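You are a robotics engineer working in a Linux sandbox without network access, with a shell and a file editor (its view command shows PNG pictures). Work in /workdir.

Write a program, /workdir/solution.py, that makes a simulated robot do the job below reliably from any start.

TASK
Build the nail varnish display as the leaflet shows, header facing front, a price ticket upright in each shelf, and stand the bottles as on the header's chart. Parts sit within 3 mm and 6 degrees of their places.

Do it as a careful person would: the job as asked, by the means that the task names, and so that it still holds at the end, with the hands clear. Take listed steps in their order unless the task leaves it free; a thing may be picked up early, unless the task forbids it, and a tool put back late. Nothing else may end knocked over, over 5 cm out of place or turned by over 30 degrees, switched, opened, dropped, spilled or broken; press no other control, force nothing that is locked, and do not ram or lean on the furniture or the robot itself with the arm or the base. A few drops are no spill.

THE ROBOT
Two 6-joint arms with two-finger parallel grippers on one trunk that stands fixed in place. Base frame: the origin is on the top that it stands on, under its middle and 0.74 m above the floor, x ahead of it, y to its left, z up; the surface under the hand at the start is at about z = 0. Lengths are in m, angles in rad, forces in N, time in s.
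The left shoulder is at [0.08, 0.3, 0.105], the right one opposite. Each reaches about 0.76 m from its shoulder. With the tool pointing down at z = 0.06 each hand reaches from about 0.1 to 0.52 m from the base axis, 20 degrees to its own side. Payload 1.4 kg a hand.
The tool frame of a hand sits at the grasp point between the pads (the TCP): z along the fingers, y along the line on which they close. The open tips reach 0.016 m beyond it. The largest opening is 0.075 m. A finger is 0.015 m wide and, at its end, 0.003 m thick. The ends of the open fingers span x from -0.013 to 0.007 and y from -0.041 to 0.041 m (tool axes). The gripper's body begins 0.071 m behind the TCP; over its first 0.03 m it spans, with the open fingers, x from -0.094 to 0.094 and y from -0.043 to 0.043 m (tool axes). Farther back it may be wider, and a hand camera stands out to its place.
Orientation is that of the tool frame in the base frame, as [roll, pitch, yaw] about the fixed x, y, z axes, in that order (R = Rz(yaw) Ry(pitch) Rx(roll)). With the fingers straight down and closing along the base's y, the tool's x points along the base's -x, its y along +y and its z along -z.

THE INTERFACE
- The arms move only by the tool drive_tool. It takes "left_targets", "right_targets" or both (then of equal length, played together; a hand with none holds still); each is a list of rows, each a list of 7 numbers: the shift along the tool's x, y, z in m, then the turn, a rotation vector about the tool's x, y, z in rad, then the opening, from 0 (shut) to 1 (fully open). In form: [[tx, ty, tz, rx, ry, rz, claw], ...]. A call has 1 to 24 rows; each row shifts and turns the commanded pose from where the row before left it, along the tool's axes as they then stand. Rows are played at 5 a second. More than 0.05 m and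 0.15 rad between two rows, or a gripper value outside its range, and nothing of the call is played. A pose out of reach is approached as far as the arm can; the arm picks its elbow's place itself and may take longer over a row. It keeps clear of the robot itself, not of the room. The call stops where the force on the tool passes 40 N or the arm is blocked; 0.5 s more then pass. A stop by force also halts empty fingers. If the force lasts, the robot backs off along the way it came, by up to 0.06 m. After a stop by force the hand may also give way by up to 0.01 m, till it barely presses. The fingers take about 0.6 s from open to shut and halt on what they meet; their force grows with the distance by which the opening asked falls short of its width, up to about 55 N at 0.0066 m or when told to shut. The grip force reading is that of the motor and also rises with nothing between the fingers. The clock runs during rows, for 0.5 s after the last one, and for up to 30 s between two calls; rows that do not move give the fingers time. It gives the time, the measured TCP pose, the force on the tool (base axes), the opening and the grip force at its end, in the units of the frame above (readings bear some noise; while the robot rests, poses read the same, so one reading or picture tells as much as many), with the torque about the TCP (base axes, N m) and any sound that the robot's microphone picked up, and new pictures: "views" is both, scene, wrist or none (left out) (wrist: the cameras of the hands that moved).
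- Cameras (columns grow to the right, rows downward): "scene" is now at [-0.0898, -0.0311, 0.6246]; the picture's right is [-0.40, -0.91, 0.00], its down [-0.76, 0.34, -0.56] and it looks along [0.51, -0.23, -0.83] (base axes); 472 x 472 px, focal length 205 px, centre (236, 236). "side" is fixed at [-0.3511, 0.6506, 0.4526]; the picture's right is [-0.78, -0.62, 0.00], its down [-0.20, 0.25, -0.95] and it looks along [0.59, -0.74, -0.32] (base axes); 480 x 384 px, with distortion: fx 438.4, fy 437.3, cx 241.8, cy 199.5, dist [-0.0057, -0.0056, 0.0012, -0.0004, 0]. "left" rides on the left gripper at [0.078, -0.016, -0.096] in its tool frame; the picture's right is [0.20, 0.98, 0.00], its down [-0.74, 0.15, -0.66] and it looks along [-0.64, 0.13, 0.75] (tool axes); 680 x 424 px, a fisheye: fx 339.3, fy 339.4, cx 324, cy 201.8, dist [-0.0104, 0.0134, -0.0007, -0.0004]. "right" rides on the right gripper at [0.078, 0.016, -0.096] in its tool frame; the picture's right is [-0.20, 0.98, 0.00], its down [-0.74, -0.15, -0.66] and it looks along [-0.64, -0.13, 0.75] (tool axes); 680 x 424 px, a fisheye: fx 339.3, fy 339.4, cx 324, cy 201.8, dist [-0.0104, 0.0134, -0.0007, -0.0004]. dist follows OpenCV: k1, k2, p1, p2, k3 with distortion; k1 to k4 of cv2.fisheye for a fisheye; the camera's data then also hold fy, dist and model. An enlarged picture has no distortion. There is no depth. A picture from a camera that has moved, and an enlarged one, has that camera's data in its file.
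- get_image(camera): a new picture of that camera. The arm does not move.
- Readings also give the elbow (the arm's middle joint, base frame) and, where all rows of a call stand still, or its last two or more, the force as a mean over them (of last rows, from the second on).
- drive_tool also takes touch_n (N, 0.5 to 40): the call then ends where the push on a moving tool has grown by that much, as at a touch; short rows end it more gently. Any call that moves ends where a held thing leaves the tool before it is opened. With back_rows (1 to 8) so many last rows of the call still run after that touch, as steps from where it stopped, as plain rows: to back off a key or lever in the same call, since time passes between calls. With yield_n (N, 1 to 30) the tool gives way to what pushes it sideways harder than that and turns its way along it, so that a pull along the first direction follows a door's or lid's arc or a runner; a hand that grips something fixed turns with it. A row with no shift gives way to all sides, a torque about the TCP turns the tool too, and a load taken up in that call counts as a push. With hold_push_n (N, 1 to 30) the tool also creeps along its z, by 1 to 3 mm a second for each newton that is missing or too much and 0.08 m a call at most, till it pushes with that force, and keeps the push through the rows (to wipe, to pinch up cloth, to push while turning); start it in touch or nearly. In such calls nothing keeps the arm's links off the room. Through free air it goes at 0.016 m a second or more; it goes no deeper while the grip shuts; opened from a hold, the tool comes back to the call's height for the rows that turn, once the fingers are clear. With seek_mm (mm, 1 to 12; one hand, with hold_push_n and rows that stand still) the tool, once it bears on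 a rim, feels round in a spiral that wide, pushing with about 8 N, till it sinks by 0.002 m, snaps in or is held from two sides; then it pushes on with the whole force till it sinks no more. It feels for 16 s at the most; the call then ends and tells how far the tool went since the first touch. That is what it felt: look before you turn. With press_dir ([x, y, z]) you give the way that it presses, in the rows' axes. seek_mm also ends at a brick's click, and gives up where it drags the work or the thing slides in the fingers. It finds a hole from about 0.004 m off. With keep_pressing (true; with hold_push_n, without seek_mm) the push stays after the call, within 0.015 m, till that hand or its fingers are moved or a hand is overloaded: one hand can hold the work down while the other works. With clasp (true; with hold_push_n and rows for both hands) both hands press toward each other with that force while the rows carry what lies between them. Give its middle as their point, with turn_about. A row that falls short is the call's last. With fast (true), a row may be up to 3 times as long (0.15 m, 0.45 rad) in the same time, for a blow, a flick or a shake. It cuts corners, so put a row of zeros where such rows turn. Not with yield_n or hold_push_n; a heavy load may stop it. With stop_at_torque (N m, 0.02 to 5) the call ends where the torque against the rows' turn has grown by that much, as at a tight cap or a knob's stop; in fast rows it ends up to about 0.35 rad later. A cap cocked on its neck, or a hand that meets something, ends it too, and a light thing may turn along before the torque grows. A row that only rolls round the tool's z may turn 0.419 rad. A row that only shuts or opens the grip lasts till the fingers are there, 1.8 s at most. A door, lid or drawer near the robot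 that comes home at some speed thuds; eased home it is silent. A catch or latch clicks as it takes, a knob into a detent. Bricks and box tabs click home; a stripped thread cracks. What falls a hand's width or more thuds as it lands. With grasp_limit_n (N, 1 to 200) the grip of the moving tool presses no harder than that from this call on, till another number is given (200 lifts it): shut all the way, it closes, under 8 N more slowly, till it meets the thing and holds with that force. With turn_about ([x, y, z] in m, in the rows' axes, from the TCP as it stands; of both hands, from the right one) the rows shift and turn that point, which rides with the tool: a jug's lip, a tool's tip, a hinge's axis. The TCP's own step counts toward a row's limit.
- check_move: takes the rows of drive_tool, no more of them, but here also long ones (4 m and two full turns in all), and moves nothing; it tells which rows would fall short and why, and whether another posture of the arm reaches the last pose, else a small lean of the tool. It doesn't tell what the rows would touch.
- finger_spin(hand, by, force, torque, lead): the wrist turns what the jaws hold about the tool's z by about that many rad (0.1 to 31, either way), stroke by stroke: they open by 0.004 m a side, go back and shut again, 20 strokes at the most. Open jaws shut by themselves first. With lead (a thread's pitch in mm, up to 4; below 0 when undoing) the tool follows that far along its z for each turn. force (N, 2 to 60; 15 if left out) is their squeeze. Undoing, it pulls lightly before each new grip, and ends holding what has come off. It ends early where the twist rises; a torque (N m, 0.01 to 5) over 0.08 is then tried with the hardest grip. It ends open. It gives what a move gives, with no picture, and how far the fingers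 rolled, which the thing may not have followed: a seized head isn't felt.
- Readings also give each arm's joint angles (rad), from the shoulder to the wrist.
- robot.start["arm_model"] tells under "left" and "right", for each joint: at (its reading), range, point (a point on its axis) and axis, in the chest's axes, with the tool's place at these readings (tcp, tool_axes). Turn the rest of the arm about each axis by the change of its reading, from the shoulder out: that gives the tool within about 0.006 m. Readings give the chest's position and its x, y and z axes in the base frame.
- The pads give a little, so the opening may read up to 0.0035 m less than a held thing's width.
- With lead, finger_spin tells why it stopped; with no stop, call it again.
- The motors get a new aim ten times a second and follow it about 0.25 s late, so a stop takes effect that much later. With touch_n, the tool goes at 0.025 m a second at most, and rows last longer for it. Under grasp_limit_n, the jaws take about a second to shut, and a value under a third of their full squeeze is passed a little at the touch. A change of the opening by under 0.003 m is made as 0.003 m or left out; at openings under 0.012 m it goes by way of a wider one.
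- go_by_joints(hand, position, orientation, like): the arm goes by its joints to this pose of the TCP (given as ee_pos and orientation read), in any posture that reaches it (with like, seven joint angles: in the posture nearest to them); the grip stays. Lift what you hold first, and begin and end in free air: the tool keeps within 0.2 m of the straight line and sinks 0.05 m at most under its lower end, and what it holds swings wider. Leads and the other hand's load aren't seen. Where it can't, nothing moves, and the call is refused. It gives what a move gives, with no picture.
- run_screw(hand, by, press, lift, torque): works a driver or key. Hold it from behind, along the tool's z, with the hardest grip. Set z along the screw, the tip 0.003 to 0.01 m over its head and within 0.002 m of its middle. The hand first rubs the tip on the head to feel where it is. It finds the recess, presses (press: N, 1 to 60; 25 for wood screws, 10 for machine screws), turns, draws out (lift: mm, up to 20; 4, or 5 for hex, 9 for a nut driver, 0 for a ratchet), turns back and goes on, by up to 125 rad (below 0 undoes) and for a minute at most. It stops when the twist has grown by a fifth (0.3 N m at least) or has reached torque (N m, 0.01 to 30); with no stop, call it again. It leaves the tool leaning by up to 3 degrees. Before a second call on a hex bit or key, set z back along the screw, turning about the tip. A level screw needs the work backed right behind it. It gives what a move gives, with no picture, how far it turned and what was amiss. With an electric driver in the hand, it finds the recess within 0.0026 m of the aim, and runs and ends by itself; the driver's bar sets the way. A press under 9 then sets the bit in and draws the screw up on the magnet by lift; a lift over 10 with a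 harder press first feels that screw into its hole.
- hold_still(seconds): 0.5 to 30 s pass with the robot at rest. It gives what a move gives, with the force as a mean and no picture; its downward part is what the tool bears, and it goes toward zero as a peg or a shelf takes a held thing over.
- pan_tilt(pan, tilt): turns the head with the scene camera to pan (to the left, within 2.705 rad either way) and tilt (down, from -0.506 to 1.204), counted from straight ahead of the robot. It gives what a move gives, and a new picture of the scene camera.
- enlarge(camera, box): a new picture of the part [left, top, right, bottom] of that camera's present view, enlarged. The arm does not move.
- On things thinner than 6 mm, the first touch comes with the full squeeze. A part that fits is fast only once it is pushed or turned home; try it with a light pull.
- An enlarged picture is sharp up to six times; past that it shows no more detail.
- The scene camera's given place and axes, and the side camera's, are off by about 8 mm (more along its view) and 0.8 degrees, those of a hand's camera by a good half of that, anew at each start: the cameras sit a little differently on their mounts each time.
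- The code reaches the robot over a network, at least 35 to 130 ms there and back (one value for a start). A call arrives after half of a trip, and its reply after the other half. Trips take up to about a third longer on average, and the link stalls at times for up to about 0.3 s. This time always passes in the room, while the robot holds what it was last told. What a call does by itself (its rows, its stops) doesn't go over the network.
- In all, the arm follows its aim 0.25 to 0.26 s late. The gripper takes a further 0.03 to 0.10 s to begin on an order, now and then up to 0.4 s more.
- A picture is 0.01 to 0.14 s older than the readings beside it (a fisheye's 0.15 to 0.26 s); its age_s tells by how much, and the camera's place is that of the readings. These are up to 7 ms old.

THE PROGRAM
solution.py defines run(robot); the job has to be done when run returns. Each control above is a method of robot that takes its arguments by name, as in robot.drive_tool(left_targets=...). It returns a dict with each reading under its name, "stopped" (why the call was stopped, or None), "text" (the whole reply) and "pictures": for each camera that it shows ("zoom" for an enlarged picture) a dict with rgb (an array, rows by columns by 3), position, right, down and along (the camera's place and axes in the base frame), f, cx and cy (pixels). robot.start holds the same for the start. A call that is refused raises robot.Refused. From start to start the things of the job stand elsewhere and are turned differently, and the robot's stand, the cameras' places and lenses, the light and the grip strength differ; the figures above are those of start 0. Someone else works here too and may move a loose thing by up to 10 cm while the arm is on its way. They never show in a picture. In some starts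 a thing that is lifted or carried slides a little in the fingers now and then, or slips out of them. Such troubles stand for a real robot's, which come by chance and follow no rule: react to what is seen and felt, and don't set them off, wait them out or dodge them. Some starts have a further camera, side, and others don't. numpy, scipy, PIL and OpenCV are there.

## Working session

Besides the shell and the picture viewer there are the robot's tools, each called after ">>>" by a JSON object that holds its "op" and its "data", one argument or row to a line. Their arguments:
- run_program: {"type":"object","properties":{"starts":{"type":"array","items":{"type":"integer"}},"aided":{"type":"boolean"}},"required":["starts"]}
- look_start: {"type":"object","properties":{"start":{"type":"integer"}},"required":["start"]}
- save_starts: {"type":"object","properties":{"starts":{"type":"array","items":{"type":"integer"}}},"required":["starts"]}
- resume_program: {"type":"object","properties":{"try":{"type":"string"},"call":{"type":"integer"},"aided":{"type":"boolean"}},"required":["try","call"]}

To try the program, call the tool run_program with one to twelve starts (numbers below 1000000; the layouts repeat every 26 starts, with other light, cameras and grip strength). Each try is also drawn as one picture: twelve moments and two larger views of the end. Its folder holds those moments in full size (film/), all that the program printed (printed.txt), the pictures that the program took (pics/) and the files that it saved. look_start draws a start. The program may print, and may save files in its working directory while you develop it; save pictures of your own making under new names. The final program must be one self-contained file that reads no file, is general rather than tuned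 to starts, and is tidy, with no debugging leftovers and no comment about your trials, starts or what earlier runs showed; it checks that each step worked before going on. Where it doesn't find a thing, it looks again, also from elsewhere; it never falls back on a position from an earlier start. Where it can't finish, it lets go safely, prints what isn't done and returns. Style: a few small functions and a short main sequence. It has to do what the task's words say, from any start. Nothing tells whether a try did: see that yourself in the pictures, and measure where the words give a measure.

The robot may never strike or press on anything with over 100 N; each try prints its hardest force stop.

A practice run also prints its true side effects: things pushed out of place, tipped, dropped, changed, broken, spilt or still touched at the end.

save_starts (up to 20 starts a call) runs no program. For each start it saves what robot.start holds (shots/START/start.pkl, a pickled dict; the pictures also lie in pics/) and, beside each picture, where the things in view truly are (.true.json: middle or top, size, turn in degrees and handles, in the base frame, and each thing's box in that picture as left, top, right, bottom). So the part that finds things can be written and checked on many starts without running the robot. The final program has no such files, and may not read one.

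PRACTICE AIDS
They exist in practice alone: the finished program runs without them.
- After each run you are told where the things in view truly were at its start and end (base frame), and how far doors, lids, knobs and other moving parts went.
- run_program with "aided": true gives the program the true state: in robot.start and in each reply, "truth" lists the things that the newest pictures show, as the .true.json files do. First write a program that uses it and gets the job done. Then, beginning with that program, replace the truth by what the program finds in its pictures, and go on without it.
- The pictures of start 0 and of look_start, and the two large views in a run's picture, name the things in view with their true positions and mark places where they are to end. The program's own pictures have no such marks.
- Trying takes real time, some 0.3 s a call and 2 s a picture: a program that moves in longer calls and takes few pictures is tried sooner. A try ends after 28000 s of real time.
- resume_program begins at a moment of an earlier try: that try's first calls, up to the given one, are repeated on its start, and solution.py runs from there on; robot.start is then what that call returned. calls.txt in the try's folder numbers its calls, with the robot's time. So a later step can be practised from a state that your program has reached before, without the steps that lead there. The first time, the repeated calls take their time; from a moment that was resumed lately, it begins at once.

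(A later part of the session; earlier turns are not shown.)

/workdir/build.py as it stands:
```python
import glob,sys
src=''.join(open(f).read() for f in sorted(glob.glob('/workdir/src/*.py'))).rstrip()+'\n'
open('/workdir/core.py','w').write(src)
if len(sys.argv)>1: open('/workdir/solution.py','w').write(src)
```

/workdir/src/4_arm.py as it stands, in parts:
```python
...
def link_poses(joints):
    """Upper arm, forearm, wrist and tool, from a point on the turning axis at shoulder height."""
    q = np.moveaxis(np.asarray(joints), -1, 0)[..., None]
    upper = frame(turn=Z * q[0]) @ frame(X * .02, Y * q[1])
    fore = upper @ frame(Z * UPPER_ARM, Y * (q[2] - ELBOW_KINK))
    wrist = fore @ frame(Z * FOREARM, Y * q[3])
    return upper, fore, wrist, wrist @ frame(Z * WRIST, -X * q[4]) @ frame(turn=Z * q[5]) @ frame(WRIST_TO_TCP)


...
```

```bash
cd /workdir; cat t1.py; cat t2.py; cat dbg.py; cat lib.py
```

```text
from dbg import *
def cam(p): 
    T=np.eye(4);T[:3,:3]=Rotation.from_matrix(np.c_[p['right'],p['down'],p['along']]).as_matrix();T[:3,3]=p['position'];return T
def mosaic(ref,tiles):
    eye=np.array(ref['position']);pose=frame(eye,np.pi*unit(X-Y));f=eye[2]/MM;c=np.array([650-eye[1]/MM,800-eye[0]/MM])
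    out=None
    for p in [ref]+tiles:
        K=np.array([[p['f'],0,p['cx']-.5],[0,p['f'],p['cy']-.5],[0,0,1]]);H=K@cam(p)[:3,:3].T@pose[:3,:3]@np.linalg.inv([[f,0,c[0]],[0,f,c[1]],[0,0,1]])
        w=cv2.warpPerspective(np.dstack([p['rgb'],np.ones(p['rgb'].shape[:2])]).astype(np.float32),H,(1600,900),flags=cv2.INTER_LINEAR|cv2.WARP_INVERSE_MAP)
        m=w[...,3]>.999
        if out is None: out=w[...,:3]
        elif m.any(): out[m]=w[m][:,:3]*out[m].mean()/w[m][:,:3].mean()
    return View(out,pose,f,c,np.array([[0,0,-1,0.]]))
ims=[]
for s in map(int,sys.argv[1:]):
    o=pickle.load(open(f'runs/010_start{s}/survey.pkl','rb'));v=mosaic(o['scene'],o['tiles']);im=bgr(v)
    places=grid(np.arange(.05,.72,.003),np.arange(-.85,.6,.003),[0])
    for k in SHAPES:
        t=time.time();F=detect(v,k,boxes_of(()),places);out=[]
        for f in F:
            if all(np.linalg.norm(f.pose[:2,3]-g.pose[:2,3])>.015 for g in out): out.append(f)
        print(s,k,'%.1fs'%(time.time()-t),' '.join('%.2f'%f.quality for f in out[:COUNTS[k]+3]))
        for i,f in enumerate(out[:COUNTS[k]+1]): draw(v,k,f.pose,im,col=(0,255,0) if i<COUNTS[k] else (255,0,0))
    ims.append(im)
cv2.imwrite('pics/m1.png',stack(ims[:2],1));cv2.imwrite('pics/m2.png',stack(ims[-2:],1))
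from dbg import *
from types import SimpleNamespace as NS
import lib
def cam(p): 
    T=np.eye(4);T[:3,:3]=Rotation.from_matrix(np.c_[p['right'],p['down'],p['along']]).as_matrix();T[:3,3]=p['position'];return T
st=pickle.load(open('shots/19/start.pkl','rb'));A=Arm(NS(start=st),'right',np.zeros(18))
print(A.joints,st['right_joint angles'],fmt(offset(A.tool,A.reading)),len(A.balls(A.joints,.075)[1]))
print(glob.glob('runs/006_start19/*.pkl'))
ims=[]
for f in sorted(glob.glob('runs/006_start19/g*_T.pkl')):
    T=pickle.load(open(f,'rb'))
    for g in sorted(glob.glob(f[:-6]+'*.pkl')):
        if g==f: continue
        p=pickle.load(open(g,'rb'));A.reading=T if not isinstance(T,tuple) else T[0]
        v=View(p['rgb'],cam(p),p['f'],[p['cx'],p['cy']],None);im=bgr(v);c,r=A.balls(A.joints,.075)
        for u,z,q in zip(v.pixels(c),(c-v.eye)@v.pose[:3,2],r):
            if z>.03: cv2.circle(im,tuple(u.astype(int).tolist()),int(q*v.focal/z),(0,255,0),1,cv2.LINE_AA)
        ims.append(cv2.resize(im,(472,472)));print(g)
for s in (3,22):
    p=pickle.load(open(f'runs/010_start{s}/survey.pkl','rb'));A.reading=p['wrist'][0][1];p=p['scene']
    v=View(p['rgb'],cam(p),p['f'],[p['cx'],p['cy']],None);im=bgr(v);c,r=A.balls(A.joints,.075)
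    for u,z,q in zip(v.pixels(c),(c-v.eye)@v.pose[:3,2],r): cv2.circle(im,tuple(u.astype(int).tolist()),int(q*v.focal/z),(0,255,0),1,cv2.LINE_AA)
    ims.append(im)
cv2.imwrite('pics/m1.png',stack(ims[-12:],4))
import pickle,time,glob,sys,os
from core import *
import core
np.set_printoptions(precision=3,suppress=True,linewidth=200)
def draw(view,kind,pose,im,boxes=boxes_of(()),col=(0,255,0),scale=1):
    P,_=seen_edges(view,SHAPES[kind],pose,boxes)
    for u in view.pixels(apply(pose,P)): cv2.circle(im,tuple(((u+.5)*scale*16-8).astype(int).tolist()),10,col,-1,cv2.LINE_AA,4)
def bgr(view): return np.clip(view.image,0,255).astype(np.uint8)[...,::-1].copy()
def stack(ims,cols):
    h=max(i.shape[0] for i in ims);w=max(i.shape[1] for i in ims);W=np.zeros((h*((len(ims)+cols-1)//cols),w*cols,3),np.uint8)
    for k,i in enumerate(ims): W[k//cols*h:k//cols*h+i.shape[0],k%cols*w:k%cols*w+i.shape[1]]=i
    return W
def fmt(x): return np.r_[x[:3]/MM,x[3:]/DEG].round(1)
import numpy as np, cv2, pickle, time
from scipy.spatial.transform import Rotation as Rot
np.set_printoptions(precision=4,suppress=True,linewidth=200)
D=np.pi/180
def rot(v): return cv2.Rodrigues(np.asarray(v,float))[0]
def rotvec(R): return Rot.from_matrix(R).as_rotvec()
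def pose(p=(0,0,0),R=None,yaw=0.):
    T=np.eye(4);T[:3,:3]=rot([0,0,yaw]) if R is None else R;T[:3,3]=p;return T
def inv(T): return pose(-T[:3,:3].T@T[:3,3],T[:3,:3].T)
def app(T,P): return np.asarray(P)@T[:3,:3].T+T[:3,3]
def tool(p,h,t=0.,lean=0.): return pose(p,rot([0,0,h])@np.diag([-1.,1,-1])@rot([lean,0,0])@rot([0,-t,0]))
SH={'left':np.array([.06,.3,.105]),'right':np.array([.06,-.3,.105])}
def ik(hand,T):
    T=np.asarray(T);R=T[...,:3,:3]
    W=T[...,:3,3]+R@np.array([-.044,0,-.1663])-SH[hand]
    a=np.arctan2(W[...,1],W[...,0]);c,s=np.cos(a),np.sin(a);z0=0*a
    rad=np.stack([c,s,z0],-1);lat=np.stack([-s,c,z0],-1)
    z=R[...,2];zr=(z*rad).sum(-1);zl=(z*lat).sum(-1)
    pitch=np.arctan2(zr,z[...,2])%(2*np.pi);q6=np.arcsin(np.clip(zl,-1,1))
    ax6=-np.cos(pitch)[...,None]*rad+np.sin(pitch)[...,None]*np.array([0,0,1.])
    q7=np.arctan2((R[...,1]*ax6).sum(-1),-(R[...,0]*ax6).sum(-1))
    r=np.hypot(W[...,0],W[...,1])-.02-.074*np.sin(pitch);h=W[...,2]-.074*np.cos(pitch)
    d=np.hypot(r,h);L1,L2=.264,.2522
    bend=np.arccos(np.clip((d*d-L1*L1-L2*L2)/(2*L1*L2),-1,1))
    q2=np.arctan2(r,h)-np.arctan2(L2*np.sin(bend),L1+L2*np.cos(bend));q4=bend+.2403;q5=pitch-q2-q4
    q=np.stack([a,q2,q4,q5,q6,q7],-1)
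    m=np.stack([2.5-abs(a),q2+1.536,3.054-q4,1.536-abs(q5),1.536-abs(q6),2.059-abs(q7),(L1+L2-d)*8],-1)
    return q,m
class Arm:
    def __init__(s,robot,hand):
        s.r=robot;s.h=hand;s.read(robot.start);s.claw=min(1,s.gap/.075)
    def read(s,d):
        s.last=d;h=s.h
        s.T=pose(d[h+'_ee_pos'],Rot.from_euler('xyz',d[h+'_orientation']).as_matrix());s.gap=d[h+'_finger_gap'];s.F=np.array(d[h+'_force']);s.q=np.array(d[h+'_joint angles'])
    def rows(s,A,B,step=.03,turn=.12,claw=None):
        rv=rotvec(A[:3,:3].T@B[:3,:3]);d=B[:3,3]-A[:3,3]
        n=max(1,int(np.ceil(max(np.linalg.norm(d)/step,np.linalg.norm(rv)/turn))))
        return [[*((A[:3,:3]@rot(rv*i/n)).T@d/n),*(rv/n),s.claw if claw is None else claw] for i in range(n)]
    def play(s,rows,**kw):
        for i in range(0,len(rows),24):
            d=s.r.drive_tool(**{s.h+'_targets':[[float(x) for x in r] for r in rows[i:i+24]]},**kw);s.read(d)
            if d['stopped']: print('STOP',d['stopped']);break
        return d
    def go(s,B,**kw):
        return s.play(s.rows(s.T,B,**{k:kw.pop(k) for k in ('step','turn') if k in kw}),**kw)
    def grip(s,c,**kw):
        s.claw=c;return s.play([[0]*6+[c]]*3,**kw)
def err(A,B): return np.r_[(A[:3,3]-B[:3,3])*1000,rotvec(A[:3,:3]@B[:3,:3].T)/D].round(2)
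def proj(p,P):
    R=np.array([p['right'],p['down'],p['along']]);c=(np.asarray(P)-p['position'])@R.T
    x,y=c[...,0]/c[...,2],c[...,1]/c[...,2]
    if p.get('model')=='fisheye':
        r=np.hypot(c[...,0],c[...,1])+1e-12;th=np.arctan2(r,c[...,2]);k=p['dist'];td=th*(1+k[0]*th**2+k[1]*th**4+k[2]*th**6+k[3]*th**8)
        x,y=c[...,0]*td/r,c[...,1]*td/r
    return np.stack([p['f']*x+p['cx'],p.get('fy',p['f'])*y+p['cy']],-1)
def zoom_at(robot,cam,pic,P,rad):
    u=proj(pic,P);w=pic['f']*rad/np.linalg.norm(np.asarray(P)-pic['position'])
    H,W=pic['rgb'].shape[:2]
    return robot.enlarge(camera=cam,box=[int(max(0,u[0]-w)),int(max(0,u[1]-w)),int(min(W,u[0]+w)),int(min(H,u[1]+w))])['pictures']['zoom']
def save(name,p): cv2.imwrite(name+'.png',p['rgb'][...,::-1])
def info(p): return {k:(v if k!='rgb' else v.shape) for k,v in p.items()}
def snap(robot,cam,name,box=(112,0,536,424)):
    p=robot.enlarge(camera=cam,box=list(box))['pictures']['zoom'];save(name,p);pickle.dump(p,open(name+'.pkl','wb'));return p
def snap_at(robot,cam,name,P,rad):
    pic=robot.get_image(camera=cam)['pictures'][cam]
    p=zoom_at(robot,cam,pic,P,rad);save(name,p);pickle.dump(p,open(name+'.pkl','wb'));return p
def fk(hand,q):
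    a,q2,q4,q5,q6,q7=q;rad=np.array([np.cos(a),np.sin(a),0]);lat=np.array([-np.sin(a),np.cos(a),0]);up=np.array([0,0,1.])
    d=lambda p:np.sin(p)*rad+np.cos(p)*up;pitch=q2+q4+q5
    W=SH[hand]+.02*rad+.264*d(q2)+.2522*d(q2+q4-.2403)+.074*d(pitch)
    z=d(pitch)*np.cos(q6)+lat*np.sin(q6);x=d(pitch+np.pi/2);R=np.c_[x,np.cross(z,x),z]@rot([0,0,q7])
    return pose(W-R@[-.044,0,-.1663],R)
```

```bash
cd /workdir; sed -i 's/wrist = fore @ frame(Z \* FOREARM, Y \* q\[3\])/wrist = fore @ frame(Z * FOREARM, Y * (q[3] + ELBOW_KINK))/' src/4_arm.py; python3 build.py; python3 t2.py; cat lay.py; cat feas.py | head -80
```

```text
[0.0095 0.4526 1.2848 1.426  0.0109 0.0131] [0.009, 0.452, 0.0, 1.285, 1.428, 1.56, 0.012] [ 0.  0. -0.  0.  0. -0.] 139
['runs/006_start19/gx0_T.pkl', 'runs/006_start19/gy1w.pkl', 'runs/006_start19/gy1_T.pkl', 'runs/006_start19/gy1z.pkl', 'runs/006_start19/gx20_T.pkl', 'runs/006_start19/gx1w.pkl', 'runs/006_start19/gx20z.pkl', 'runs/006_start19/gy1.pkl', 'runs/006_start19/gy0.pkl', 'runs/006_start19/gx20w.pkl', 'runs/006_start19/gx20.pkl', 'runs/006_start19/gy0_T.pkl', 'runs/006_start19/base1.pkl', 'runs/006_start19/gx21w.pkl', 'runs/006_start19/gy0z.pkl', 'runs/006_start19/gx21.pkl', 'runs/006_start19/base1s.pkl', 'runs/006_start19/gy0w.pkl', 'runs/006_start19/gx21z.pkl', 'runs/006_start19/gx1z.pkl', 'runs/006_start19/gx0w.pkl', 'runs/006_start19/gx21_T.pkl', 'runs/006_start19/gx1.pkl', 'runs/006_start19/gx0.pkl', 'runs/006_start19/base2.pkl', 'runs/006_start19/gx0z.pkl', 'runs/006_start19/gx1_T.pkl', 'runs/006_start19/base0.pkl']
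runs/006_start19/gx0.pkl
runs/006_start19/gx0w.pkl
runs/006_start19/gx0z.pkl
runs/006_start19/gx1.pkl
runs/006_start19/gx1w.pkl
runs/006_start19/gx1z.pkl
runs/006_start19/gx20.pkl
runs/006_start19/gx20w.pkl
runs/006_start19/gx20z.pkl
runs/006_start19/gx21.pkl
runs/006_start19/gx21w.pkl
runs/006_start19/gx21z.pkl
runs/006_start19/gy0.pkl
runs/006_start19/gy0w.pkl
runs/006_start19/gy0z.pkl
runs/006_start19/gy1.pkl
runs/006_start19/gy1w.pkl
runs/006_start19/gy1z.pkl
import json,glob,numpy as np,cv2
def truth(s):
    th={}
    for f in glob.glob(f'shots/{s%26}/pics/*.true.json'):
        for t in json.load(open(f))['things']:
            th[(t['name'],tuple(t['centre']))]=t
    return [th[k] for k in sorted(th)]
if __name__=='__main__':
    W=np.full((4*400,7*270,3),255,np.uint8)
    for s in range(26):
        im=np.full((270,400,3),255,np.uint8)
        def px(p): return (int(200-p[1]*300-20),int(250-p[0]*300-20))
        print(s,end=' ')
        for t in truth(s):
            c=np.array(t['centre'][:2]);a=np.radians(t['yaw']);R=np.array([[np.cos(a),-np.sin(a)],[np.sin(a),np.cos(a)]])
            sx,sy=t['size'][0]/2,t['size'][1]/2
            P=[px(c+R@np.array(v)) for v in [(-sx,-sy),(sx,-sy),(sx,sy),(-sx,sy)]]
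            col={'bla':(0,0,0),'pur':(200,0,130),'whi':(130,130,130),'pin':(200,100,255)}.get(t['name'][:3],(0,160,200))
            cv2.polylines(im,[np.array(P)],True,col,1)
            if 'base' in t['name'] or 'shelf' in t['name']: cv2.line(im,P[0],P[1],(0,0,255),2)
            if 'base' in t['name']: print('base',t['centre'][:2],t['yaw'],end=' ')
            if 'header' in t['name']: print('hdr',t['centre'][:2],t['yaw'],end=' ')
            if 'side' in t['name']: print('side',t['centre'][:2],t['yaw'],end=' ')
        tk=[t for t in truth(s) if 'ticket' in t['name']]
        print('tk',tk[1]['centre'][:2],tk[1]['yaw'],len(truth(s)))
        for y in (.3,-.3): cv2.circle(im,px((0.06,y)),12,(0,0,0),2)
        cv2.putText(im,str(s),(5,20),0,.7,(0,0,0),2)
        cv2.rectangle(im,(0,0),(399,269),(0,0,0))
        if s==0: W=np.full((7*270,4*400,3),255,np.uint8)
        W[(s//4)*270:(s//4+1)*270,(s%4)*400:(s%4+1)*400]=im
    cv2.imwrite('/tmp/m.png',W)
from trk import *
from lay import truth
import itertools
def P(x=0,y=0,z=0,yaw=0): return pose(np.array([x,y,z])*MM,yaw=yaw)
def up(T,z):
    T=T.copy();T[...,2,3]+=z;return T
def tl(x,y,z,h,t): return tool(np.array([x,y,z])*MM,h*D,t*D)
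def card_ok(G,pts):
    Q=app(inv(G),pts*MM)/MM
    return not ((Q[:,2]<-56)&(Q[:,0]>-104)&(Q[:,0]<14)).any() and not ((Q[:,2]<-85)&(Q[:,0]>-20)&(Q[:,0]<110)).any()
hp=np.array([(x,0,z) for x in np.linspace(-86,86,18) for z in np.linspace(0,135,14)])
GR=dict(side=[tl(0,22,z,90,t) for t,z in ((0,64),(10,64),(20,62),(30,62),(40,62),(-10,70),(-20,76))],
 shelf=[tl(x,0,19,h,t) for h in (0,180) for t in (-20,-10,0,10,20,30,40) for x in (0,)],
 ticket=[tl(0,0,33,h,t) for h in (0,180) for t in (-30,-20,-10,0,10,20,30)],
 header=[G for G in [tl(x,0,z,h,t) for h in (0,180) for t in range(-100,101,10) for x in (-74,-50,-25,0,25,50,74) for z in (60,80,100,122)] if card_ok(G,hp) and app(G,[.089,0,-.11])[2]>.035 and app(G,[0,0,-.166])[2]>.06 and app(G,[-.097,0,-.09])[2]>.02])
GR={k:np.array(v) for k,v in GR.items()}
LIFT=dict(side=.035,shelf=.03,ticket=.025,header=.035)
def marg(h,T,lift): return np.minimum(ik(h,T)[1].min(-1),ik(h,up(T,lift))[1].min(-1))
SEAT=dict(side=[P(-70,0,6),P(70,0,6)],shelf=[P(0,-56,30),P(0,-10,58),P(0,36,86)],header=[P(0,69.5,90)],ticket=[P(0,-71.5,36),P(0,-25.5,64),P(0,20.5,92)])
def things(s):
    o={}
    for t in truth(s):
        k=[k for k in ('base','side','shelf','header','ticket','varnish') if k in t['name']][0]
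        o.setdefault(k,[]).append(pose([*t['centre'][:2],t['foot_top_z'][0]],yaw=t['yaw']*D))
    return o
def picks(th): return {k:[{h:marg(h,T@GR[k],LIFT[k]) for h in SH} for T in th[k]] for k in GR}
def score(pk,B):
    out={}
    for k in GR:
        pl=[{h:marg(h,B@S@GR[k],.025) for h in SH} for S in SEAT[k]]
        M=np.array([[max(np.minimum(p[h],q[h]).max() for h in SH) for q in pl] for p in pk[k]])
        out[k]=max(min(M[i,j] for i,j in enumerate(pm)) for pm in itertools.permutations(range(len(M))))
        if k=='shelf': out['shelfplace']=min(max(q[h].max() for h in SH) for q in pl)
    BG=np.array([tl(0,0,58,h,t) for h in range(0,360,20) for t in (0,15,30)])
    fr=np.array([abs(h-90)<75 and t>=15 for h in range(0,360,20) for t in (0,15,30)])
    out['bottle']=min(marg('right',B@P(x,y,z)@BG[fr],.025).max() for x in (-40,40) for y,z in ((-50,35),(42,91)))
    return out
if __name__=='__main__':
  print(len(GR['header']))
  for s in range(26):
    th=things(s);pk=picks(th);B=th['base'][0]
    print(s,B[:2,3],int(rotvec(B[:3,:3])[2]/D),'pick',{k:[round(float(max(p[h].max() for h in SH)),2) for p in v] for k,v in pk.items() if k in('shelf','header')},'| both',' '.join(f'{k}:{v:.2f}' for k,v in score(pk,B).items()))
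```

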